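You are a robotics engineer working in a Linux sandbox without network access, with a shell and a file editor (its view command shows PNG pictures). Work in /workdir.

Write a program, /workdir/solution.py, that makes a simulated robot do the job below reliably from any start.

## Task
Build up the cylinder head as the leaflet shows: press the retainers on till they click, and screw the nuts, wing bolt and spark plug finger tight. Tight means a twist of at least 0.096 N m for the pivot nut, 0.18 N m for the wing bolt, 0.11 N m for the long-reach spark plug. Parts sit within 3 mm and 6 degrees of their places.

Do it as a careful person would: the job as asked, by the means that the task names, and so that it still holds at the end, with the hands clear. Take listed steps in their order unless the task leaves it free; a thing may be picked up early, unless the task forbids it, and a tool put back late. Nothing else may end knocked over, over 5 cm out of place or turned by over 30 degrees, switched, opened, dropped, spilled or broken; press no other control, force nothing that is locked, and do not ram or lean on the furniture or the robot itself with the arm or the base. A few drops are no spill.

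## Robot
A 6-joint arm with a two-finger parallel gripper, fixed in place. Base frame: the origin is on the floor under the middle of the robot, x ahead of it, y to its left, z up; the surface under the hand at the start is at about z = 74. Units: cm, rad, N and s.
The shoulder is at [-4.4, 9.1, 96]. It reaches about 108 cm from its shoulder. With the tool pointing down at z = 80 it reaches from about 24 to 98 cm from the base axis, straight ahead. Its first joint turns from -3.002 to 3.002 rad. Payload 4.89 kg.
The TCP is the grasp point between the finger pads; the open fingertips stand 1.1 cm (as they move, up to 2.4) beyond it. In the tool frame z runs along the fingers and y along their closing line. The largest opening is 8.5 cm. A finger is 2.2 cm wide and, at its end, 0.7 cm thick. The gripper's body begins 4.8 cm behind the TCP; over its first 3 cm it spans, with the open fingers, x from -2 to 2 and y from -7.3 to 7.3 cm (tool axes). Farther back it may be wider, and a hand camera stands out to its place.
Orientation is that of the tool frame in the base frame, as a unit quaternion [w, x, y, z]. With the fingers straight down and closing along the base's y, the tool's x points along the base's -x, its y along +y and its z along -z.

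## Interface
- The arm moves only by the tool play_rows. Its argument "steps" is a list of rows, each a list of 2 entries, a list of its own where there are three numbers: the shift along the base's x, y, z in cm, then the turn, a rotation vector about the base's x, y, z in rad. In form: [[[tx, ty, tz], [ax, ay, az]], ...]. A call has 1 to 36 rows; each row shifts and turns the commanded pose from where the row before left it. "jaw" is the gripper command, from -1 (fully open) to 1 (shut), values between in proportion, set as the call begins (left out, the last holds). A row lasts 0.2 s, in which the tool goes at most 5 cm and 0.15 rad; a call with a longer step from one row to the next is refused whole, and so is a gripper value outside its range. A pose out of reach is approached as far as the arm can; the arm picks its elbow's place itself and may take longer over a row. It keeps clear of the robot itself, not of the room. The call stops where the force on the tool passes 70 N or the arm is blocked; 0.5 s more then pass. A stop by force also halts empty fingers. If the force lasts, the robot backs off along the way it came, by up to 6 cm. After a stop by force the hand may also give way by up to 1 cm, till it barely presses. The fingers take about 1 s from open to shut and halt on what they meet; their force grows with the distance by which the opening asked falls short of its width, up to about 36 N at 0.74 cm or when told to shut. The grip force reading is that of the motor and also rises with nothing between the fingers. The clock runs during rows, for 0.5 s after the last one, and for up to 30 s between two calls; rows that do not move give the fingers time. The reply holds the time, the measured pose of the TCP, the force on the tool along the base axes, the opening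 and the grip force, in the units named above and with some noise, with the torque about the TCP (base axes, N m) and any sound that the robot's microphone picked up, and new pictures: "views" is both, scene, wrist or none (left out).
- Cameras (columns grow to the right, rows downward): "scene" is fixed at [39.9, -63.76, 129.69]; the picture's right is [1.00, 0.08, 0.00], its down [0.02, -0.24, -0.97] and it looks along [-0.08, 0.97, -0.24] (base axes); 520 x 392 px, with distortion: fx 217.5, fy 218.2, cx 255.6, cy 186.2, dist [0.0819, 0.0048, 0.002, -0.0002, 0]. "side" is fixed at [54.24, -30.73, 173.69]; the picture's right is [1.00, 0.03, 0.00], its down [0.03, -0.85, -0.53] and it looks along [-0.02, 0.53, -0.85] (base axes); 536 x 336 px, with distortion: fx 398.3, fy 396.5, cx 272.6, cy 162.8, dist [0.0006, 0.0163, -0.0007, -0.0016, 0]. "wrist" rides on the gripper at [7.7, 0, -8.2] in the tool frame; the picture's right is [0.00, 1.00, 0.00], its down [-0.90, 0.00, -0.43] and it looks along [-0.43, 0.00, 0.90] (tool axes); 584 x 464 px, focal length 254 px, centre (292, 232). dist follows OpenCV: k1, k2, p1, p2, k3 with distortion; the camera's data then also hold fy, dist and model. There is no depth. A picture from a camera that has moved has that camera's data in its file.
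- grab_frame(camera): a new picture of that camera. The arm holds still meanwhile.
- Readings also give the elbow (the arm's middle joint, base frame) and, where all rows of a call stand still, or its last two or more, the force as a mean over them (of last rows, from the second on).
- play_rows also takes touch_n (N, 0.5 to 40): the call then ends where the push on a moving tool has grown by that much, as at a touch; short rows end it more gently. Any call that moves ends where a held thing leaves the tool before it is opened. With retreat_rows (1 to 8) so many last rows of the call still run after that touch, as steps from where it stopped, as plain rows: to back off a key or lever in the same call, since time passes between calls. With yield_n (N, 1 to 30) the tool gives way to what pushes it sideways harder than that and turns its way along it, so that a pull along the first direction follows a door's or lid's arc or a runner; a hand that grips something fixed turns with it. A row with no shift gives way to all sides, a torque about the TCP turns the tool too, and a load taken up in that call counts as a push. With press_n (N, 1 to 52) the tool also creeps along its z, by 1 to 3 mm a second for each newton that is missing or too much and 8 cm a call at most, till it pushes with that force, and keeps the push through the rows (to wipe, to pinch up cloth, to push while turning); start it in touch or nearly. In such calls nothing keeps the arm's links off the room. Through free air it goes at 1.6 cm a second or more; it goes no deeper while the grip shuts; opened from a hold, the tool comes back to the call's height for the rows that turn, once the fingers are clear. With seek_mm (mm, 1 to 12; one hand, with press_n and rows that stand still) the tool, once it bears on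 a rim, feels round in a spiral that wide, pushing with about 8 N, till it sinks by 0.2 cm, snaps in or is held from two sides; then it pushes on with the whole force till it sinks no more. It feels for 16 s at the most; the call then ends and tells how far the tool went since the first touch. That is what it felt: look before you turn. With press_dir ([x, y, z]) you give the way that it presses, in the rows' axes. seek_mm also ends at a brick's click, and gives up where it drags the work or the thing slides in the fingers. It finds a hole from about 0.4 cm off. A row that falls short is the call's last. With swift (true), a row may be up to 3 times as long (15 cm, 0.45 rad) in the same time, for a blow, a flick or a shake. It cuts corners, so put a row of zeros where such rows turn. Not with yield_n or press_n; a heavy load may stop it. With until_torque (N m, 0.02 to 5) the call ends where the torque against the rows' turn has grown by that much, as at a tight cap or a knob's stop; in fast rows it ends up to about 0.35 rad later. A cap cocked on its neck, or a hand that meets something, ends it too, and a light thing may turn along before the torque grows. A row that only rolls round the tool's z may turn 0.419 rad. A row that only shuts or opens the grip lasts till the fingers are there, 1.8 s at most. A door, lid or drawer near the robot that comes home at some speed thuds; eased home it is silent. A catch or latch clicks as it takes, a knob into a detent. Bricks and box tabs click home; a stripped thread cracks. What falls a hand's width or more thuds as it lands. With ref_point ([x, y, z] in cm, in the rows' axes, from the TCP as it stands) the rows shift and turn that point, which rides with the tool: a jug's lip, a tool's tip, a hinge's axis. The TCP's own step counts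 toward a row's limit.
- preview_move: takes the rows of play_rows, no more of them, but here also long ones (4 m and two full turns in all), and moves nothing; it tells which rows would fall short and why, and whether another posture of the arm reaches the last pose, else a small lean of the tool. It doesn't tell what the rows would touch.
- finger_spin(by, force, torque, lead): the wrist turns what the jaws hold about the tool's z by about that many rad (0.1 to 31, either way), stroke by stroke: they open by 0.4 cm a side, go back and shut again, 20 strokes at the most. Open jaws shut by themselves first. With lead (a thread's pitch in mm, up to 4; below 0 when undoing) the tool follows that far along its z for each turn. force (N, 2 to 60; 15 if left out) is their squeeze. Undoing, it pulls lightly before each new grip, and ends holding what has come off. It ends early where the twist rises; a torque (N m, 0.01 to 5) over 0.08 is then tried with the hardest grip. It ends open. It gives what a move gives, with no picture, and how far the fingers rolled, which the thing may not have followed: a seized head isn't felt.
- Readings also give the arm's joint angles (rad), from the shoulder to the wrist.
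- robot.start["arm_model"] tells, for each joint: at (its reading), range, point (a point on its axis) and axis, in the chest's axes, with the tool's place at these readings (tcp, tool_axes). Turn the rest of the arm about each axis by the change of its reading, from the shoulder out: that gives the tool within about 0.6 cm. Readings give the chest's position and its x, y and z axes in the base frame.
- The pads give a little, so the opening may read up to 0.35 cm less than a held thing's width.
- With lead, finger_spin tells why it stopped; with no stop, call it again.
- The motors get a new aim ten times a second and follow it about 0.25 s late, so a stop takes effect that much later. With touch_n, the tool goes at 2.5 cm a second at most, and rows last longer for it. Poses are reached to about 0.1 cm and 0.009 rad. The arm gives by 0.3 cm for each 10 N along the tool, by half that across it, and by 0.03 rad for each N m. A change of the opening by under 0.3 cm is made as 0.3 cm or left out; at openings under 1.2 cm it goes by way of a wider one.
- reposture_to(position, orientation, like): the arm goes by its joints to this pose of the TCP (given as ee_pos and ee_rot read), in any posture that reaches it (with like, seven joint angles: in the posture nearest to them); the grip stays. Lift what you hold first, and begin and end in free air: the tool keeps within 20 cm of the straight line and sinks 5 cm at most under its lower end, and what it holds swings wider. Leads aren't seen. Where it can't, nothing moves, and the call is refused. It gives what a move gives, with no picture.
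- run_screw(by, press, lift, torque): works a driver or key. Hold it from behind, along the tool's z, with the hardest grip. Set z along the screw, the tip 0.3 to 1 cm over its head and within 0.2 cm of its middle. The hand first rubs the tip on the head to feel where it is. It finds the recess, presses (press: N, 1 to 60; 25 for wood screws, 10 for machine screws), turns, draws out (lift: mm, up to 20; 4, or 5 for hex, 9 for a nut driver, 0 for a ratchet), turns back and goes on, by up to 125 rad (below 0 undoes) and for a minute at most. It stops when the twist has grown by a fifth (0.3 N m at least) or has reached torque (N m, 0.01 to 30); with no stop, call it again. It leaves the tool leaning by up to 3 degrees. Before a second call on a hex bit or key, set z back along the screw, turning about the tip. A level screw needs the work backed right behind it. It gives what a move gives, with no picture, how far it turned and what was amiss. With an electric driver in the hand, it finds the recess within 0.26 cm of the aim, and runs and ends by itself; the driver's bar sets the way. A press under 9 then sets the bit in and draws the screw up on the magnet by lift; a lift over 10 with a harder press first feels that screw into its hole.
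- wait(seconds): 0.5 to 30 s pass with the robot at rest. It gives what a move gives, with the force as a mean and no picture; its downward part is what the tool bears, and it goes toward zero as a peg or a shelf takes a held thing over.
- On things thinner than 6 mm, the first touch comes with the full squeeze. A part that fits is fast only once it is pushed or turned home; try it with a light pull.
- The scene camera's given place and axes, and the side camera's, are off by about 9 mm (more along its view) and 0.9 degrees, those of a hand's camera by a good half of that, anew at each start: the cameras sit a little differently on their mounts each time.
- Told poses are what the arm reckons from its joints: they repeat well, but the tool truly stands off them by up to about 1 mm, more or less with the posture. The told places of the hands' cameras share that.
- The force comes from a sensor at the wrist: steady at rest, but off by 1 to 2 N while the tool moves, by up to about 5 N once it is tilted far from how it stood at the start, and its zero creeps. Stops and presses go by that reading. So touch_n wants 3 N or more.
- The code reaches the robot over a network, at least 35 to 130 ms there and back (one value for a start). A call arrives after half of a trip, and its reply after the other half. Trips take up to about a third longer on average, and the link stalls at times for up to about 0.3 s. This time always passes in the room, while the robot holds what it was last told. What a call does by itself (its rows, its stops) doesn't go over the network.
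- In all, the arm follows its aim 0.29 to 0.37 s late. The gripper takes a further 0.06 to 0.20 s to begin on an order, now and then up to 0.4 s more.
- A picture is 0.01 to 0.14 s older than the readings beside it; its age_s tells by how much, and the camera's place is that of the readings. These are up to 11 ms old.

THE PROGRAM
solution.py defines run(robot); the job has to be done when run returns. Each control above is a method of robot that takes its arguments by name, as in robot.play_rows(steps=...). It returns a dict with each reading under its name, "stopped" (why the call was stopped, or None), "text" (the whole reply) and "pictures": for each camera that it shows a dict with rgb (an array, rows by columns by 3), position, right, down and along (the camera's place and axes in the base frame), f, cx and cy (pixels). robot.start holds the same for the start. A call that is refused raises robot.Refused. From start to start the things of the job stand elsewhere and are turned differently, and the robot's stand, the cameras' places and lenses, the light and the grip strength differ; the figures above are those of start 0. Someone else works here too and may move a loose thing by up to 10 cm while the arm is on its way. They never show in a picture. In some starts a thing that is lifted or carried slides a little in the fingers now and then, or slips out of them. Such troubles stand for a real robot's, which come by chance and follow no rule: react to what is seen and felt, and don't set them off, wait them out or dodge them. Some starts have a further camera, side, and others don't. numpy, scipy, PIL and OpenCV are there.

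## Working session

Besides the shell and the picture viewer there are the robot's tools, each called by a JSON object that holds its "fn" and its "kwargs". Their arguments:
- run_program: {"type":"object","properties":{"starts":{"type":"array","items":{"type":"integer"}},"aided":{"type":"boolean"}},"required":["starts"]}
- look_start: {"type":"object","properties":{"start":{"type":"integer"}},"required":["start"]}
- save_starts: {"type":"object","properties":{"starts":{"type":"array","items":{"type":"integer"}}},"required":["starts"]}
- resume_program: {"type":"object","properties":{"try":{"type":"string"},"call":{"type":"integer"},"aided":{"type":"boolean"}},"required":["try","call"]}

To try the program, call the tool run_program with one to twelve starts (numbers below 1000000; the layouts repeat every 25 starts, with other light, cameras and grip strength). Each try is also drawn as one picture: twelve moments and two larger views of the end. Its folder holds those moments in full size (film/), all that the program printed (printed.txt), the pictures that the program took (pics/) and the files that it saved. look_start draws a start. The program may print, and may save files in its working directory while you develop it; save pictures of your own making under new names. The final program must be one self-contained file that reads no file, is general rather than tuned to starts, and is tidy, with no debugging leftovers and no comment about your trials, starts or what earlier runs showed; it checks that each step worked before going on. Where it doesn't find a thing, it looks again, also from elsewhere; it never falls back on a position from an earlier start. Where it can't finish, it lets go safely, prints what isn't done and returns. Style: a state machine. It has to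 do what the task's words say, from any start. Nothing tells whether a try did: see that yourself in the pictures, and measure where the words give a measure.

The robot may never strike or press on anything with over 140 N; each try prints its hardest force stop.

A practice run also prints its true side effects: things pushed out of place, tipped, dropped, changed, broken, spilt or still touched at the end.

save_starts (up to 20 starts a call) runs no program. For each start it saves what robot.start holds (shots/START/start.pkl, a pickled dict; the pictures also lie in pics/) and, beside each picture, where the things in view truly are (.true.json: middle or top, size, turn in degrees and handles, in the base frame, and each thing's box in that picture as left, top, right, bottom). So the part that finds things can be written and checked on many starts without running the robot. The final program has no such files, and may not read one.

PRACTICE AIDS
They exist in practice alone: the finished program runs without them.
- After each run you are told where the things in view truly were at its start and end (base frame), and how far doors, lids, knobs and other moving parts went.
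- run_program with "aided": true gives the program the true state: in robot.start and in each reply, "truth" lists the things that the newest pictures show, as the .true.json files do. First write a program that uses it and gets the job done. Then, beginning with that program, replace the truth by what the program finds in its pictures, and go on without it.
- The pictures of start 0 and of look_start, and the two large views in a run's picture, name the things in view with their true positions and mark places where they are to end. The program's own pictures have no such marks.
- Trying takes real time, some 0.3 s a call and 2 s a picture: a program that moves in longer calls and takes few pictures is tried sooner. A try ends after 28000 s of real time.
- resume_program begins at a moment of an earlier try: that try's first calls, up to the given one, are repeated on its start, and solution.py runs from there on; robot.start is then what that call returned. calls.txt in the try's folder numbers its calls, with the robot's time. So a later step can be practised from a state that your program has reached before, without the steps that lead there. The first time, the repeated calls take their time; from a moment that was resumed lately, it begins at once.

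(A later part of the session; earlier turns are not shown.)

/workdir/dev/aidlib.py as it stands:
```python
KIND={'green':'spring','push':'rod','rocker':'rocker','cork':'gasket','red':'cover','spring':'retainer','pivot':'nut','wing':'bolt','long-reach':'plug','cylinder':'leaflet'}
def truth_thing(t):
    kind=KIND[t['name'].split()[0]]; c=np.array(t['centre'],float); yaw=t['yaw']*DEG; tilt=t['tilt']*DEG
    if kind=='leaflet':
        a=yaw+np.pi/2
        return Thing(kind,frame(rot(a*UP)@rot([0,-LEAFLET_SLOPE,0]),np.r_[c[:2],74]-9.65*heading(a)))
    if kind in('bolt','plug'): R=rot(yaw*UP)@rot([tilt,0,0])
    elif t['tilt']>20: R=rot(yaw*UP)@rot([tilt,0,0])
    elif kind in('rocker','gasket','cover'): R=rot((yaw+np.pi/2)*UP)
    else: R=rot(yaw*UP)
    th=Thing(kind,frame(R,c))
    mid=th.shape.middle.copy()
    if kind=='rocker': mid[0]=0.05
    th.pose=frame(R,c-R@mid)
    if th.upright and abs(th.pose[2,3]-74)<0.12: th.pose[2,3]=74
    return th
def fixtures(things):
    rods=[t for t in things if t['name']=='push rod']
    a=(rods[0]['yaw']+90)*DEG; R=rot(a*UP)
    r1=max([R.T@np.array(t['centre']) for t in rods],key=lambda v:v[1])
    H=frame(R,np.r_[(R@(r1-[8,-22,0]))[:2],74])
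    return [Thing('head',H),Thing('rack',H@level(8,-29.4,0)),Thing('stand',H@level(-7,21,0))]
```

```bash
cd /workdir; cat src/57* src/58*; cat dev/build.sh dev/drop.py dev/log.py dev/fall_test.py dev/story.sh dev/lg.sh
```

```text
class Change:
    """Where a view differs from one taken before from the same place, apart from things that are
    known to have moved, and the view with no edges elsewhere."""

    def __init__(self, before, stock, view, bench):
        ground = [(x, y, 25) for x in (-9, 9) for y in (-9, 9)]
        mapping = cv2.getPerspectiveTransform(*(each.project(apply(view.pose, ground)).astype(np.float32)
                                                for each in (before, view)))
        old = cv2.warpPerspective(before.colour, mapping, tuple(view.size), borderMode=cv2.BORDER_REPLICATE)
        old *= np.median(view.colour[..., 0]) / np.median(old[..., 0])
        excess = np.maximum(view.colour - cv2.dilate(old, None), cv2.erode(old, None) - view.colour).clip(0)
        moved = [thing for these, those in ((stock, bench.things), (bench.things, stock)) for thing in these
                 if not any(other.kind == thing.kind and np.linalg.norm(other.middle - thing.middle) < 0.7
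                            for other in those)]
        self.valid = view.open_area(moved)
        differs = (np.linalg.norm(excess, axis=2) > 6 + 2 * view.noise).astype(np.uint8)
        differs = cv2.morphologyEx(differs, cv2.MORPH_CLOSE, np.ones((7, 7), np.uint8))
        self.mask = cv2.dilate(differs, None) * self.valid
        self.view = copy.copy(view)
        self.view.field = view.field * cv2.dilate(self.mask, None)[..., None]


def changed_space(changes, bench, corner, cell, counts):
    """A grid of cells, true where most of the views that see the cell show a change."""
    cells = np.indices(counts, np.float32).reshape(3, -1).T
    votes = np.zeros(len(cells), np.uint8)
    for change in changes:
        votes += sample(change.mask, change.view.project(corner + cell * cells))
    index = np.flatnonzero(votes >= 2)
    index = index[bench.distance(corner + cell * cells[index], bench.unseen, 1.0) > -0.4]
    points = corner + cell * cells[index]
    marked, seen = np.zeros((2, len(points)))
    for change in changes:
        pixels = change.view.project(points)
        sees = sample(change.valid, pixels) > 0
        for thing in bench.things:
            sees[sees] = ~thing.hides(points[sees], change.view.pose[:3, 3])
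        marked, seen = marked + sees * sample(change.mask, pixels), seen + sees
    space = np.zeros(len(cells), bool)
    space[index] = marked > 0.6 * seen + 0.5
    return space.reshape(counts)


def poses_filling(kind, space, corner, cell, count):
    """Poses, of any orientation, in which a thing lies as far as can be inside the true cells."""
    random = np.random.default_rng(0)
    shape, apart = SHAPES[kind], distance_transform_edt(~space) * cell
    points = random.uniform(-shape.radius, shape.radius, (200000, 3)) + shape.middle
    points = points[shape.distance(points) < 0][:60] - shape.middle

    def fill(turns, middles, blur):
        places = (points @ turns.transpose(0, 2, 1) + middles[:, None] - corner) / cell
        index = np.clip(np.round(places), 0, np.array(space.shape) - 1).astype(int)
        return (1 / (1 + (apart[tuple(index.T)] / blur) ** 2)).mean(0) - (places[..., 2] < -1).mean(1)

    turns = Rotation.random(20000, random).as_matrix()
    turns[::2] = (Rotation.from_rotvec(random.uniform(0, FULL, (10000, 1)) * UP).as_matrix()
                  @ random.choice([rest[:3, :3] for rest, _ in RESTS[kind]], 10000))
    middles = (corner + cell * random.choice(np.argwhere(space), 20000)
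               - np.einsum("nij,nj->ni", turns, random.choice(points, 20000)))
    results = []
    for k in np.argsort(-fill(turns, middles, 0.2 * shape.radius))[:3 * count]:
        turn, middle = turns[k], middles[k]
        for spread in np.geomspace(0.25, 0.03, 8):
            steps = np.vstack([np.zeros(6), random.normal(0, spread, (150, 6))])
            trials = Rotation.from_rotvec(steps[:, :3]).as_matrix() @ turn, middle + 0.6 * shape.radius * steps[:, 3:]
            scores = fill(*trials, 0.2 + spread * shape.radius)
            turn, middle = (each[scores.argmax()] for each in trials)
        results.append((scores.max(), frame(turn, middle - turn @ shape.middle)))
    return [pose for _, pose in sorted(results, key=lambda result: -result[0])[:count]]


# Turns about its own axis, in degrees, after which a thing looks much the same.
TWINS = {"head": (90, 180, 270), "rack": (180,), "cover": (90,), "gasket": (90,), "rocker": (180,),
         "nut": (20, 40), "bolt": (30, 60, 90, 120, 150), "plug": (30,)}
# The least merit of a true find.
MERITS = {"head": 0.45, "rack": 0.45, "leaflet": 0.4, "cover": 0.35, "gasket": 0.25, "spring": 0.15,
          "retainer": 0.25, "nut": 0.12, "rocker": 0.22, "rod": 0.25, "bolt": 0.22, "plug": 0.2}


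def resting(thing, spread):
    """The doubt about a thing that stands or lies on something."""
    axis = thing.pose[:3, 2]
    if thing.askew:
        return Doubt(thing.pose, thing.middle, [spread] * 3, [min(0.25, 1.5 * spread / thing.shape.radius)] * 3)
    if thing.kind == "leaflet":
        return Doubt(thing.pose, thing.pose[:3, 3], (2 * spread, 2 * spread, 0.2), (0, 0.03, 0.1 * spread),
                     rot(azimuth(axis) * UP))
    if thing.kind in SHAFTS and not thing.on_its_side:
        return Doubt(thing.pose, thing.pose[:3, 3], (0.05, 0.05, 0.1), (0.025, 0.025, 0.15 * (thing.kind != "rod")))
    yaw = min(0.15, 1.2 * spread / thing.shape.radius)
    if thing.on_its_side:
        return Doubt(thing.pose, thing.middle, (spread, spread, 0.2), (0.15, 0.06, yaw), rot(azimuth(axis) * UP))
    return Doubt(thing.pose, thing.middle, (spread, spread, 0.04),
                 (0, 0, 0 if thing.kind in ("spring", "retainer") else yaw))


def lying_flat(thing, table):
    """The doubt about a thing on its side, if nothing but the table is under it."""
    axes = rot(azimuth(thing.pose[:3, 2]) * UP)
    pose = frame(axes, table * UP) @ lying(thing.kind, thing.roll)
    pose = shifted(pose, (thing.middle - apply(pose, thing.shape.middle)) * [1, 1, 0])
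    return Doubt(pose, apply(pose, thing.shape.middle), (0.1, 0.1, 0.02), (0.05, 0.001, 0.02), axes)


class Eyes:
    """Takes pictures with the wrist camera and finds things in them."""

    def __init__(self, arm, bench):
        self.arm, self.bench = arm, bench
        self.camera = Camera()

    def snap(self):
        picture = self.arm.picture()
        return View(self.camera, picture, self.arm.pose, self.arm.width)

    def best_views(self, thing, views, count=5):
        """The nearest views that show most of the thing."""
        def distance(view):
            return np.linalg.norm(view.pose[:3, 3] - thing.middle)

        views = sorted((view for view in views if view.inside(view.project(thing.middle), 0)), key=distance)
        seen = outlines(thing, views[:2 * count], self.bench.things)
        seen.sort(key=lambda outline: distance(outline.view) / outline.share)
        return [outline.view for outline in seen[:count]]

    def settle(self, thing, views, spread, twins=False):
        """Fits a thing at rest, if asked also turned to its look-alike poses. Gives its likeness."""
        starts = [thing.pose]
        if twins:
            starts += [thing.pose @ level(0, 0, 0, turn * DEG) for turn in TWINS.get(thing.kind, ())]
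            if thing.kind in ("bolt", "plug") and not thing.upright:
                starts += [turned(pose, np.pi * UP, thing.middle) for pose in starts]
        results = []
        for thing.pose in starts:
            results.append((fit(thing, views, self.bench.things, resting(thing, spread)), thing.pose))
        best, pose = max(results, key=lambda result: result[0])
        thing.pose = pose
        if twins and thing.on_its_side and thing.kind in SHAFTS and not thing.askew:
            flat = fit(thing, views, self.bench.things, lying_flat(thing, self.bench.table))
            if flat < 0.8 * best:
                thing.pose = pose
        return best

    def merit(self, thing, views):
        """How sure it is that the thing stands there, by its edges and its colour. Steel mirrors
        what it lies on, so colour counts for less if that is not the table."""
        seen = outlines(thing, views, self.bench.things)
        if len(seen) < 2:
            return 0.0
        merit = likeness(seen, thing.pose[None])[0]
        if thing.kind != "head":
            spread = np.array([0.16, 0.16, 0.6]) * (2.5 if thing.askew else 1)
            merit *= np.exp(-0.5 * (((tint(thing, seen) - TINTS[thing.kind]) / spread) ** 2).sum())
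        return merit

    def find(self, kinds, views, centre, half, cell, fallen=False):
        """Searches a square of the table for one thing for each entry of kinds, and adds those that
        it finds to the bench. Gives them."""
        if not kinds:
            return []
        chart = Chart(views, self.bench.table, centre, half, cell, self.bench.things)
        candidates = []
        for kind in sorted(set(kinds)):
            for rest, period in RESTS[kind][:None if fallen else 1]:
                for pose in chart.search(kind, rest, period, 3 + 3 * kinds.count(kind)):
                    thing = Thing(kind, pose)
                    close = self.best_views(thing, views)
                    self.settle(thing, close, 1.2 * cell)
                    candidates.append((self.merit(thing, close) / MERITS[kind], thing, close))
        wanted, found = list(kinds), []
        for merit, thing, close in sorted(candidates, key=lambda entry: -entry[0] * entry[1].shape.radius ** 0.5):
            if merit > 1 and thing.kind in wanted and (thing.kind == "leaflet" or self.bench.admits(thing)):
                self.settle(thing, close, cell, twins=True)
                wanted.remove(thing.kind)
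                found.append(thing)
                self.bench.things.append(thing)
        return found

    def find_askew(self, kind, changes, centre):
        """Adds to the bench a thing that has fallen near the point and may lie anyhow, on anything."""
        cell, counts = 0.35, (150, 150, 80)
        corner = np.r_[centre[:2] - cell * counts[0] / 2, self.bench.table + 0.15]
        space = changed_space(changes, self.bench, corner, cell, counts)
        candidates = []
        for pose in poses_filling(kind, space, corner, cell, 24) if space.any() else ():
            thing = Thing(kind, pose, askew=True)
            close = self.best_views(thing, [change.view for change in changes])
            self.settle(thing, close, 0.3)
            candidates.append((self.merit(thing, close) * self.bench.admits(thing), thing))
        merit, thing = max(candidates, key=lambda entry: entry[0], default=(0, None))
        if merit > 0.22:
            self.bench.things.append(thing)

    def identify(self, part, views):
        """Tries every way in which a part may lie about where it seems to be. Gives its likeness."""
        bench, kind = self.bench, part.kind
        others = [thing for thing in bench.things if thing is not part]
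        starts = [(part.pose, part.askew), (part.pose, True)]
        for ground in {bench.table, part.bottom if part.bottom > bench.table + 0.3 else bench.table}:
            chart = Chart(views, ground, part.middle, 2 * part.shape.radius + 3, 0.08 + 0.02 * part.shape.radius)
            starts += [(pose, askew) for rest, period in RESTS[kind] for pose in chart.search(kind, rest, period, 2)
                       for askew in {ground > bench.table, kind in SHAFTS or ground > bench.table}]
        results = []
        for part.pose, part.askew in starts:
            score = self.settle(part, views, 0.25, twins=True) - 0.05 * part.askew
            if bench.admits(part):
                results.append((score * (len(outlines(part, views, others)) > 1), part.pose, part.askew))
        score, part.pose, part.askew = max(results, key=lambda result: result[0], default=(0, *starts[0]))
        if kind in REVERSIBLE and part.pose[2, 2] < 0:
            part.pose = turned(part.pose, np.pi * part.pose[:3, 0], apply(part.pose, part.shape.middle * UP))
        if part.pose[2, 2] > np.cos(5 * DEG):
            part.askew = False
            if kind not in SHAFTS:
                part.pose = turned(part.pose, swing(part.pose[:3, 2], UP), part.middle)
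        elif bench.room_round(part) < 0.15:
            part.askew = True
        return score

    def review(self, views):
        """Takes off the bench the loose things that the views no longer show."""
        for thing in [thing for thing in self.bench.things if thing.kind in (*NAMES, "rack") and not thing.fitted]:
            close = self.best_views(thing, views)
            if len(close) > 1 and self.settle(thing, close, 0.2) < 0.2:
                self.bench.things.remove(thing)

    def find_at(self, thing, views):
        """Adds the thing to the bench if the views show it about where its pose is."""
        close = self.best_views(thing, views)
        self.settle(thing, close, 0.2, twins=True)
        if self.merit(thing, close) > MERITS[thing.kind]:
            self.bench.things.append(thing)

    def confirm(self, thing, views):
        """Fits a thing to close views. Tells whether the newest of them shows it there."""
        self.settle(thing, views, 0.25, twins=True)
        return likeness(outlines(thing, views[-1:], self.bench.things), thing.pose[None])[0] > 0.2

    def in_hand(self, part, held, hold, shaken):
        """The pose of the held part in the tool frame, as a picture shows it now. It is taken to
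        have slid or swivelled in the fingers only if it fits clearly better so."""
        view = self.snap()
        start, axes = view.tool @ held, view.tool[:3, :3]
        point = apply(start, hold.point)
        doubts = [(0.0, Doubt(start, point, (0.07, 0.04, 0.07), (0.006, 0.008, 0.006), axes))]
        for way in {tuple(np.round(way, 1)) for way in (axes[:, 2], -UP)}:
            way = unit(np.array(way))
            doubts += [(0.06, Doubt(shifted(start, slide * way), point + slide * way, (0.08, 0.04, 0.2),
                                    (0.008, 0.02, 0.008), rot(swing(axes[:, 2], way)) @ axes))
                       for slide in (-0.5, 0.4, 0.9)]
        if shaken or part.kind != "rod":
            doubts.append((0.1, Doubt(start, point, (0.3, 0.04, 0.3), (0.008, 0.08, 0.008), axes)))
        seen, results = Thing(part.kind, start), []
        for handicap, doubt in doubts:
            results.append((fit(seen, [view], [], doubt, 800) - handicap, seen.pose))
        return inverse(view.tool) @ max(results, key=lambda result: result[0])[1]

    def inspect(self, part, views, starts):
        """Fits a part that has been put on, from each of some poses. Gives its best likeness."""
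        yaw = 0.15 if part.kind in ("nut", "bolt", "plug") else 0.05 * (part.kind in TWINS)
        results = []
        for part.pose in starts:
            doubt = Doubt(part.pose, part.middle, (0.15, 0.15, 0.2), (0.02, 0.02, yaw))
            results.append((fit(part, views, self.bench.things, doubt), part.pose))
        best, part.pose = max(results, key=lambda result: result[0])
        return best

    def raise_bench(self, rise):
        """Corrects the height of all that was seen, and the camera's place along the tool."""
        self.camera.offset[:3] -= rise * self.camera.mount[2, :3]
        self.bench.table += rise
        for thing in self.bench.things:
            thing.pose = shifted(thing.pose, rise * UP)
#!/bin/bash
# build.sh final | build.sh [kind,kind,...] [drop kinds] [chance] [late]
cd /workdir
if [ "$1" = final ]; then cat src/[1-9]*.py > solution.py; else (cat src/[1-9]*.py dev/aidlib.py; echo "ONLY='$1'.split(',') if '$1' else None"; cat dev/log.py; if [ -n "$2" ]; then echo "DROP='$2'; CHANCE=${3:-1}; LATE=${4:-0}; MOST_SETBACKS=7"; cat dev/drop.py; fi) > solution.py; fi
python -c "import ast;ast.parse(open('solution.py').read())" && python -m pyflakes solution.py 2>/dev/null | head; wc -l solution.py

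class Dropper(Dev):
    """Opens the fingers once somewhere on the way of each part, to practise the recovery."""
    def __init__(s,robot):
        super().__init__(robot); s.rng=np.random.default_rng(int(abs(np.sum(robot.start['pictures']['wrist']['rgb'][::7,::7].astype(int))))); s.dropped=set(); s.drops=[]
    def carry(s,goal):
        key=len(s.steps)
        if key in s.dropped or s.part.kind not in DROP or s.rng.random()>CHANCE: return super().carry(goal)
        s.dropped.add(key); arm=s.arm
        way=s.planner.route(goal,arm.width,[s.part],apply(s.held,s.part.points()))
        k=int(len(way)*s.rng.uniform(LATE,1.0))
        if k>2: arm.play(way[:k-1])
        try: arm.play(way[max(k-1,0):k+2],jaw=arm.jaw(arm.width+0.9),rest=3)
        except Slip: pass
        arm.rest(3,views='scene'); p=apply(arm.pose@s.held,s.part.shape.middle); H=inverse(s.bench.head.pose)
        known=[t.middle for t in s.bench.things if t is not s.part and t.kind==s.part.kind]
        c=[x for x in s.truth if KIND.get(x['name'].split()[0])==s.part.kind and all(np.linalg.norm(x['centre']-m)>.6 for m in known)]
        s.log('DROP %s %d/%d from %s lands %s'%(s.part.kind,k,len(way),f2(apply(H,p)),[(f2(apply(H,x['centre'])),x['tilt']) for x in c]))
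        raise Slip('dropped')
    def finish(s):
        if s.steps and s.resume is not State.ORIENT:
            s.log('GIVEUP %s %s'%(s.steps[0].kind,s.setback)); s.skip=s.steps.pop(0); s.setbacks=0; s.bench.mirages=[]; s.resume=State.CHOOSE
            if s.part in s.bench.things: s.part.fitted=True
            else: s.bench.things.append(Thing(s.skip.kind,level(0,0,-99))); s.bench.things[-1].fitted=True
            s.lost=s.part=None; s.bench.unseen=[]
            if s.held is not None: s.arm.set_jaws(8); s.held=None
            return State.CHOOSE
        return super().finish()
    def note(s,text): s.log('NOTE '+text)
def run(robot): Dropper(robot).run()


import pickle,time,traceback,os
np.set_printoptions(precision=2,suppress=True,linewidth=200)
def f2(v): return '('+','.join('%.2f'%x for x in np.ravel(v))+')'
class Dev(Job):
    def __init__(s,robot):
        super().__init__(robot)
        s.out=open('log.txt','w'); s.n=0; s.truth=[]; s.saved=[]; s.notes=[]
        arm,eyes=s.arm,s.eyes
        if ONLY: s.steps=[x for x in s.steps if x.kind in ONLY]
        call=arm.call
        def logged(rows,**o):
            s.n+=1
            try: return call(rows,**o)
            finally:
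                r=arm.reply
                if 'views' in o:
                    new=r.get('truth',[]); s.truth=new+[x for x in s.truth if s.state in('search','examine') and all(np.linalg.norm(np.subtract(x['centre'],y['centre']))>.3 for y in new)]
                s.out.write('    #%d t%.0f n%d %s p%s w%.2f f%s tq%.2f r%.2f %s %s\n'%(s.n,r['t'],len(rows),o or '',f2(arm.pose[:3,3]),arm.width,f2(arm.force),r['torque'][2],arm.roll,(r['stopped'] or '')[:45],[l for l in r['text'].splitlines() if l.startswith('heard')] or ''))
                if 'heard' in r['text'] and 'snap' not in r['text']: s.note([l for l in r['text'].splitlines() if l.startswith('heard')][0])
        arm.call=logged
        snap=eyes.snap
        def snapped():
            v=snap(); v.n=s.n
            s.saved.append(dict(n=s.n,state=s.state,pic={k:(cv2.imencode('.jpg',x,[cv2.IMWRITE_JPEG_QUALITY,97,cv2.IMWRITE_JPEG_SAMPLING_FACTOR,cv2.IMWRITE_JPEG_SAMPLING_FACTOR_444])[1] if k=='rgb' else x) for k,x in arm.reply['pictures']['wrist'].items()},pose=arm.pose.copy(),width=arm.width,truth=s.truth,offset=eyes.camera.offset.copy(),table=s.bench.table,
                things=[(t.kind,t.pose.copy(),t.fitted,t is s.part) for t in s.bench.things],held=None if s.held is None else s.held.copy()))
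            return v
        eyes.snap=snapped
        ih=eyes.in_hand
        def in_hand(part,held,*a):
            new=ih(part,held,*a); d=new[:3,3]-held[:3,3]
            s.log('HAND %s change%s rot%s prior-err %s err %s'%(part.kind,f2(d),f2(rotvec(new[:3,:3]@held[:3,:3].T)/DEG),s.err(Thing(part.kind,arm.pose@held),arm.pose),s.err(Thing(part.kind,arm.pose@new),arm.pose)))
            return new
        eyes.in_hand=in_hand
        cf=eyes.confirm
        def confirm(t,views):
            m=t.middle; ok=cf(t,views)
            s.log('CONF %s %s like %.2f moved%s err %s'%(t.kind,ok,likeness(outlines(t,views[-1:],s.bench.things),t.pose[None])[0],f2(t.middle-m),s.err(t)))
            return ok
        eyes.confirm=confirm
        fa=eyes.find_askew
        def find_askew(kind,ch,c):
            n=len(s.bench.things); fa(kind,ch,c); t=s.bench.things[-1]
            s.log('ASKEW '+('%.2f err %s'%(eyes.merit(t,eyes.best_views(t,[x.view for x in ch])),s.err(t)) if len(s.bench.things)>n else 'none'))
        eyes.find_askew=find_askew
        idf=eyes.identify
        def identify(t,views):
            l=idf(t,views); s.log('IDENT #%d %.2f %s err %s'%(s.n,l,'askew' if t.askew else '',s.err(t))); return l
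        eyes.identify=identify
        ins=eyes.inspect
        def inspect(t,views,starts):
            p=starts[0]; l=ins(t,views,starts); H=s.bench.head.pose
            s.log('INSP %s like %.2f off%s rot%s err %s truth %s'%(t.kind,l,f2((t.pose[:3,3]-p[:3,3])@H[:3,:3]),f2(rotvec(t.pose[:3,:3]@p[:3,:3].T)/DEG),s.err(t),s.raw(t)))
            return l
        eyes.inspect=inspect
    def match(s,t):
        c=[x for x in s.truth if KIND.get(x['name'].split()[0])==t.kind]
        return min(c,key=lambda x:np.linalg.norm(np.array(x['centre'])-t.middle)) if c else None
    def raw(s,t):
        x=s.match(t)
        return x and '%s y%.0f t%.0f'%(x['centre'],x['yaw'],x['tilt'])
    def err(s,t,tool=None):
        x=s.match(t)
        if not x: return '-'
        m=t.shape.middle.copy()
        if t.kind=='rocker': m[0]=0.05
        d=apply(t.pose,m)-x['centre']
        if tool is not None: d=d@tool[:3,:3]
        return '%s tilt %.0f/%.0f'%(f2(d),np.degrees(np.arccos(np.clip(t.pose[2,2],-1,1))),x['tilt'])
    def log(s,text): s.out.write(text+'\n'); s.out.flush()
    def note(s,text): s.log('NOTE '+text); s.notes.append('#%d %s'%(s.n,text.replace('the ','')[:60]))
    def plan(s):
        t0=time.process_time(); super().plan(); g=s.grasp
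        s.log('PLAN %s -> %s hold %d tilt %.0f open %.1f cost %.1f cpu %.1f'%(s.part.kind,s.place.name,HOLDS[s.part.kind].index(g.hold),np.degrees(np.arccos(-g.pose[2,2])),g.opening,g.cost,time.process_time()-t0))
    def insert(s,pose):
        n=s.n
        try: super().insert(pose)
        finally:
            if s.held is not None:
                d=(s.arm.pose@s.held)[:3,3]-pose[:3,3]
                s.log('INS %s %s calls %d d%s'%(s.part.kind,s.place.name,s.n-n,f2(d)))
                if s.n-n>9: s.notes.append('%s/%s %d calls'%(s.part.kind,s.place.name,s.n-n))
    def take_stock(s,kinds,views,*a):
        before=list(s.bench.things); super().take_stock(kinds,views,*a)
        if kinds: s.log('STOCK '+'; '.join('%s %.2f %s'%(t.kind,s.eyes.merit(t,s.eyes.best_views(t,views)) if t.kind!='stand' else 0,f2(t.middle)) for t in s.bench.things if t not in before)+' MISSING %s'%s.missing())
    def feel_table(s):
        z=s.bench.table; super().feel_table(); s.log('TABLE %.2f -> %.2f head %s yaw %.2f cam %s'%(z,s.bench.table,f2(s.bench.head.pose[:3,3]),azimuth(s.bench.head.pose[:3,0])/DEG,f2(s.eyes.camera.offset*[1,1,1,57,57,57])))
    def run(s):
        for st in State:
            name=st.name.lower()
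            if hasattr(s,name):
                def wrapped(f=getattr(s,name),name=name):
                    s.state=name; s.truth=[] if name in('search','examine') else s.truth; s.log('== %s #%d %s cpu %.0f'%(name,s.n,s.steps[0].kind if s.steps else '',time.process_time()))
                    if name=='search': s.note('search '+s.steps[0].kind)
                    try: return f()
                    except Setback as e: s.note('%s(%s): %s'%(name,s.steps[0].kind if s.steps else '',e)); raise
                setattr(s,name,wrapped)
        try: super().run()
        except Exception: traceback.print_exc(limit=-3); s.log(traceback.format_exc())
        finally:
            s.log('END '+'; '.join('%s %s y%.0f t%.0f'%(x['name'],x['centre'],x['yaw'],x['tilt']) for x in s.truth)); pickle.dump(s.saved,open('views.pkl','wb')); s.out.close()
            print('left',len(s.steps),'calls',s.n,'cpu %.0f'%time.process_time(),'|',' | '.join(s.notes)[:420])
def run(robot): Dev(robot).run()
# offline planning from fallen poses: fall_test.py layout n [kinds]
exec(open('dev/plan_test.py').read().split("if __name__")[0])
rng=np.random.default_rng(int(sys.argv[1]))
FL=frame(rot([np.pi,0,0]))
def down(kind,p): return shifted(p,-apply(p,np.vstack(SHAPES[kind].corners))[:,2].min()*UP)
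POSES={'spring':[lying('spring')],'retainer':[lying('retainer'),down('retainer',FL)],'nut':[lying('nut'),lying('nut',30*DEG)],'rod':[lying('rod')],'rocker':[lying('rocker',90*DEG)],'gasket':[level(0,0,0)],'cover':[lying('cover'),lying('cover',90*DEG),down('cover',FL)],'bolt':[lying('bolt',90*DEG)],'plug':[lying('plug')]}
J=setup(int(sys.argv[1])); b=J.bench; done=set()
while J.steps:
    st=J.steps[0]; J.choose(); p=J.part
    if st.kind not in done and (len(sys.argv)<4 or st.kind in sys.argv[3]):
      for pi,rest in enumerate(POSES[st.kind]):
        res=collections.Counter(); t0=time.time()
        for k in range(int(sys.argv[2])):
            while True:
                p.pose=b.head.pose@level(rng.uniform(-25,15),rng.uniform(-30,20),0,rng.uniform(0,7))@rest
                if b.distance(apply(p.pose,p.points()),[p]).min()>0.1: break
            hist=[]; at=apply(inverse(b.head.pose),p.middle)[:2].round(0)
            for k in range(4):
                try: J.plan()
                except Setback as e: hist.append('NONE%s'%at); break
                g=J.grasp; held=inverse(g.pose)@p.pose
                pose=J.planner.placements(p,g,held,J.place)[0]
                J.arm.pose=shifted(g.pose,4*UP); J.arm.width=g.hold.width; goal=shifted(pose,(J.place.clear+HOVER)*UP)@inverse(held)
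                try: J.planner.route(goal,g.hold.width,[p],apply(held,p.points()))
                except Setback: hist.append('NOROUTE')
                hist.append('%s(h%d %.0f/%.0f)'%(J.place.name[0],HOLDS[p.kind].index(g.hold),np.degrees(np.arccos(-g.pose[2,2])),np.degrees(np.arccos(-goal[2,2]))))
                p.pose=pose if J.place.name!='table' else shifted(pose,-.4*UP)
                if J.place.name=='seat': break
            res['>'.join(hist).replace('s(h0 0/0)','S').replace('s(h1 0/0)','S')]+=1
        print(st.kind,pi,'%.0fs'%(time.time()-t0),dict(res),flush=True)
    done.add(st.kind); p.pose=b.head.pose@level(*st.at,st.ends); p.fitted=True; J.steps.pop(0)
#!/bin/bash
# story.sh run... : the events round drops and setbacks
for r in "$@"; do echo "--- $r"; awk '/^(DROP|NOTE)/{on=1} on&&/^(DROP|NOTE|STOCK|PLAN|INS |GIVEUP|INSP|CONF .* False|ASKEW|IDENT|Traceback|.*Error)/{print} /^INSP/{on=0}' /workdir/runs/*$r/log.txt | grep -v "heard: thud\|NOTE search" | sed 's/ cpu [0-9.]*//; s/ open [0-9.]*//; s/ MISSING//; s/ rot(.*//; s/ calls//; s/\(\.[0-9]\)[0-9]/\1/g; s/the //g' | uniq | cut -c1-${W:-110} | tr '\n' '|' | sed 's/|DROP/\nDROP/g; s/|/ | /g'; echo; done
#!/bin/bash
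# lg.sh run from to [width] : log lines between two calls
awk -v a=$2 -v b=$3 '/^    #/{n=substr($1,2)+0} n>=a&&n<=b' /workdir/runs/*$1/log.txt | sed "s/^    //; s/'//g; s/stopped in row/STOP/; s/touch_n: 4.0/T/; s/{views: wrist}/V/; s/{jaw: \(-\?[0-9]\.[0-9]\)[0-9]*}/J\1/" | cut -c1-${4:-150}
```

```bash
cd /workdir; sed -i 's/shifted(pose,-.4\*UP)/shifted(pose,-LET_GO*UP)/' dev/fall_test.py; dev/build.sh; cat dev/plan_test.py | head -40; (timeout 500 python dev/fall_test.py 7 12 > /tmp/f7.txt 2>&1 & timeout 500 python dev/fall_test.py 2 12 > /tmp/f2.txt 2>&1; wait); cat /tmp/f7.txt /tmp/f2.txt
```

```text
2291 solution.py
import sys,time,pickle; sys.path.insert(0,'dev')
import glob
for f in sorted(glob.glob('src/[1-9]*.py'))+['dev/aidlib.py']: exec(compile(open(f).read(),f,'exec'))
from m3 import truth
class Rb: pass
def setup(i):
    rb=Rb(); rb.start=pickle.load(open(f'shots/{i}/start.pkl','rb'))
    J=Job(rb); b=J.bench; T=truth(i)
    b.things=fixtures(T)+[truth_thing(t) for t in T]
    if not b.all('leaflet'): b.things.append(Thing('leaflet',b.head.pose@level(20.2,-2,0)@frame(rot([0,-LEAFLET_SLOPE,0]))))
    b.outline_area(); return J
if __name__=='__main__':
  for i in range(int(sys.argv[1]),int(sys.argv[2])):
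    J=setup(i); b=J.bench; out=[]; t0=time.time()
    while J.steps:
        st=J.steps[0]
        if J.choose() is State.SEARCH: out.append('MISSING '+st.kind); J.steps.pop(0); continue
        p=J.part; hist=[]
        for k in range(4):
            try: J.plan()
            except Setback as e: hist.append('NONE'); break
            g=J.grasp; held=inverse(g.pose)@p.pose
            pose=J.planner.placements(p,g,held,J.place)[0]
            J.arm.pose=shifted(g.pose,4*UP); J.arm.width=g.hold.width
            try: J.planner.route(shifted(pose,(J.place.clear+HOVER)*UP)@inverse(held),g.hold.width,[p],apply(held,p.points()))
            except Setback: hist.append('NOROUTE')
            room=J.planner.room([pose@inverse(held)],g.release,[p],[(0,0)])[0]
            hist.append('%s(h%d t%.0f c%.1f%s)'%(J.place.name,HOLDS[p.kind].index(g.hold),np.degrees(np.arccos(-g.pose[2,2])),g.cost,' room%.2f'%room if room<.35 else ''))
            p.pose=pose if J.place.name!='table' else shifted(pose,-.4*UP)
            if J.place.name=='seat': break
        if len(hist)>1 or 'NO' in ''.join(hist) or 'room' in ''.join(hist): out.append(p.kind+':'+'>'.join(hist))
        p.pose=b.head.pose@level(*st.at,st.ends); p.fitted=True; J.steps.pop(0)
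    print(i,'%.1fs'%(time.time()-t0),out,flush=True)
spring 0 25s {'t(h1 25/25)>t(h1 49/42)>S': 1, 't(h1 48/42)>S': 2, 't(h1 36/54)>S': 4, 't(h1 0/0)>t(h1 49/42)>S': 1, 't(h0 38/54)>S': 1, 't(h1 49/42)>S': 1, 't(h0 17/17)>t(h0 38/54)>S': 1, 't(h0 36/54)>S': 1}
retainer 0 34s {'t(h0 36/54)>S': 6, 't(h1 58/32)>S': 1, 't(h1 48/42)>S': 1, 't(h1 0/0)>t(h0 36/54)>S': 1, 't(h1 17/17)>t(h0 36/54)>S': 1, 't(h1 0/0)>t(h0 24/66)>S': 1, 't(h1 59/32)>S': 1}
retainer 1 230s {'t(h1 0/0)>t(h1 36/54)>t(h1 59/32)>S': 2, 't(h1 58/34)>t(h1 58/32)>S': 1, 't(h1 58/33)>t(h1 58/32)>S': 1, 't(h1 12/12)>t(h1 48/42)>t(h0 36/54)>S': 1, 't(h1 48/42)>t(h1 58/32)>S': 1, 't(h1 0/0)>t(h1 36/54)>t(h1 58/32)>S': 1, 't(h1 58/32)>t(h0 24/66)>S': 1, 't(h1 58/33)>t(h0 24/66)>S': 2, 't(h0 12/12)>t(h1 36/54)>t(h1 59/32)>S': 1, 't(h1 58/35)>t(h1 48/42)>S': 1}
rod 0 11s {'t(h2 0/0)>s(h1 45/45)': 2, 'NONE[11. 10.]': 1, 's(h1 45/45)': 5, 's(h1 38/52)': 2, 't(h1 0/0)>s(h1 45/45)': 1, 't(h6 0/0)>s(h1 45/45)': 1}
rocker 0 21s {'t(h2 48/48)>t(h3 58/32)>S': 1, 't(h3 58/32)>S': 2, 't(h3 48/42)>S': 2, 't(h3 36/54)>S': 4, 't(h2 0/0)>t(h3 24/66)>S': 3}
nut 0 33s {'t(h3 36/54)>S': 8, 't(h3 17/17)>t(h3 48/42)>s(h2 0/0)': 1, 't(h4 0/0)>t(h3 59/32)>S': 1, 't(h3 0/0)>t(h3 59/32)>S': 2}
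nut 1 28s {'NONE[ 3. 12.]': 1, 't(h3 24/24)>t(h3 48/42)>S': 1, 't(h4 49/49)>t(h3 48/42)>S': 1, 't(h3 0/0)>t(h3 59/32)>S': 1, 't(h3 0/0)>t(h3 48/42)>S': 1, 't(h3 59/32)>S': 1, 't(h3 48/42)>S': 4, 't(h4 0/0)>t(h3 48/42)>s(h2 0/0)': 1, 't(h3 58/32)>S': 1}
gasket 0 12s {'S': 12}
cover 0 27s {'t(h1 24/66)>S': 9, 't(h5 24/24)>t(h1 24/66)>S': 2, 't(h4 24/24)>t(h1 24/66)>S': 1}
cover 1 24s {'t(h0 36/54)>S': 8, 't(h2 24/24)>t(h0 36/54)>S': 2, 't(h0 24/66)>S': 1, 't(h0 48/42)>S': 1}
cover 2 32s {'t(h4 36/54)>t(h1 24/66)>S': 11, 't(h5 36/54)>t(h1 24/66)>S': 1}
bolt 0 20s {'s(h1 45/40)': 6, 'r(h2 38/47)>S': 1, 's(h1 38/47)': 2, 't(h1 0/0)>s(h1 38/47)': 1, 't(h2 0/0)>s(h1 38/47)': 2}
spring 0 28s {'t(h1 27/66)>S': 3, 't(h1 59/32)>S': 1, 't(h1 36/54)>S': 1, 't(h0 27/66)>S': 2, 't(h1 22/22)>t(h1 27/66)>S': 1, 't(h0 38/54)>S': 1, 't(h0 0/0)>t(h1 27/66)>S': 1, 't(h1 24/24)>t(h1 27/66)>S': 1, 't(h0 59/32)>S': 1}
retainer 0 46s {'t(h1 48/42)>S': 3, 't(h0 27/66)>S': 2, 't(h0 36/54)>S': 1, 't(h1 0/0)>t(h0 24/66)>S': 1, 't(h1 0/0)>t(h1 59/32)>S': 1, 't(h0 0/0)>t(h0 24/66)>S': 1, 't(h1 59/32)>S': 2, 't(h1 17/17)>t(h0 24/66)>S': 1}
retainer 1 139s {'t(h1 48/42)>t(h1 59/32)>S': 1, 't(h1 58/33)>t(h0 24/66)>S': 2, 't(h1 58/33)>t(h0 36/54)>S': 2, 't(h1 0/0)>t(h1 36/54)>t(h0 24/66)>S': 1, 't(h1 0/0)>t(h1 36/54)>t(h0 36/54)>S': 1, 't(h1 58/32)>t(h0 24/66)>S': 2, 't(h1 58/33)>t(h1 48/42)>S': 1, 't(h1 48/42)>t(h0 24/66)>S': 1, 't(h1 58/33)>t(h1 59/32)>S': 1}
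rod 0 16s {'t(h2 0/0)>s(h1 45/45)': 1, 't(h1 0/0)>s(h1 45/45)': 6, 's(h1 45/45)': 3, 't(h2 0/0)>s(h1 38/52)': 1, 's(h1 38/52)': 1}
rocker 0 29s {'t(h3 0/0)>t(h3 36/54)>S': 1, 't(h2 0/0)>t(h3 36/54)>S': 2, 't(h2 0/0)>t(h3 24/66)>S': 3, 't(h2 12/12)>t(h3 24/66)>S': 1, 't(h3 24/66)>S': 1, 't(h2 0/0)>t(h3 48/42)>S': 2, 't(h3 36/54)>S': 1, 't(h3 58/32)>S': 1}
nut 0 31s {'t(h3 0/0)>t(h3 59/32)>S': 1, 't(h3 59/32)>S': 4, 't(h3 58/32)>S': 2, 't(h3 0/0)>t(h3 48/42)>s(h2 0/0)': 1, 't(h3 59/32)>s(h2 0/0)': 1, 't(h3 0/0)>t(h3 59/32)>s(h2 0/0)': 1, 't(h3 0/0)>t(h3 24/66)>S': 1, 't(h3 0/0)>t(h3 58/32)>S': 1}
nut 1 39s {'t(h3 59/32)>S': 8, 't(h4 48/42)>S': 1, 't(h3 0/0)>t(h3 59/32)>S': 1, 't(h3 58/32)>S': 1, 't(h3 0/0)>t(h3 48/42)>s(h2 0/0)': 1}
gasket 0 12s {'S': 12}
cover 0 23s {'t(h1 36/54)>S': 8, 't(h4 24/24)>t(h1 36/54)>S': 2, 't(h1 24/66)>S': 2}
cover 1 20s {'t(h0 24/66)>S': 12}
cover 2 30s {'t(h5 36/54)>t(h1 36/54)>S': 9, 't(h3 36/54)>t(h0 24/66)>S': 3}
bolt 0 23s {'s(h1 45/40)': 7, 't(h1 0/0)>s(h1 45/40)': 3, 's(h1 52/33)': 1, 't(h2 12/12)>s(h1 45/40)': 1}
plug 0 22s {'t(h1 0/0)>s(h1 45/45)': 4, 's(h1 45/45)': 5, 't(h4 17/17)>s(h1 45/45)': 1, 's(h1 52/38)': 1, 't(h5 12/12)>s(h1 45/45)': 1}
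```

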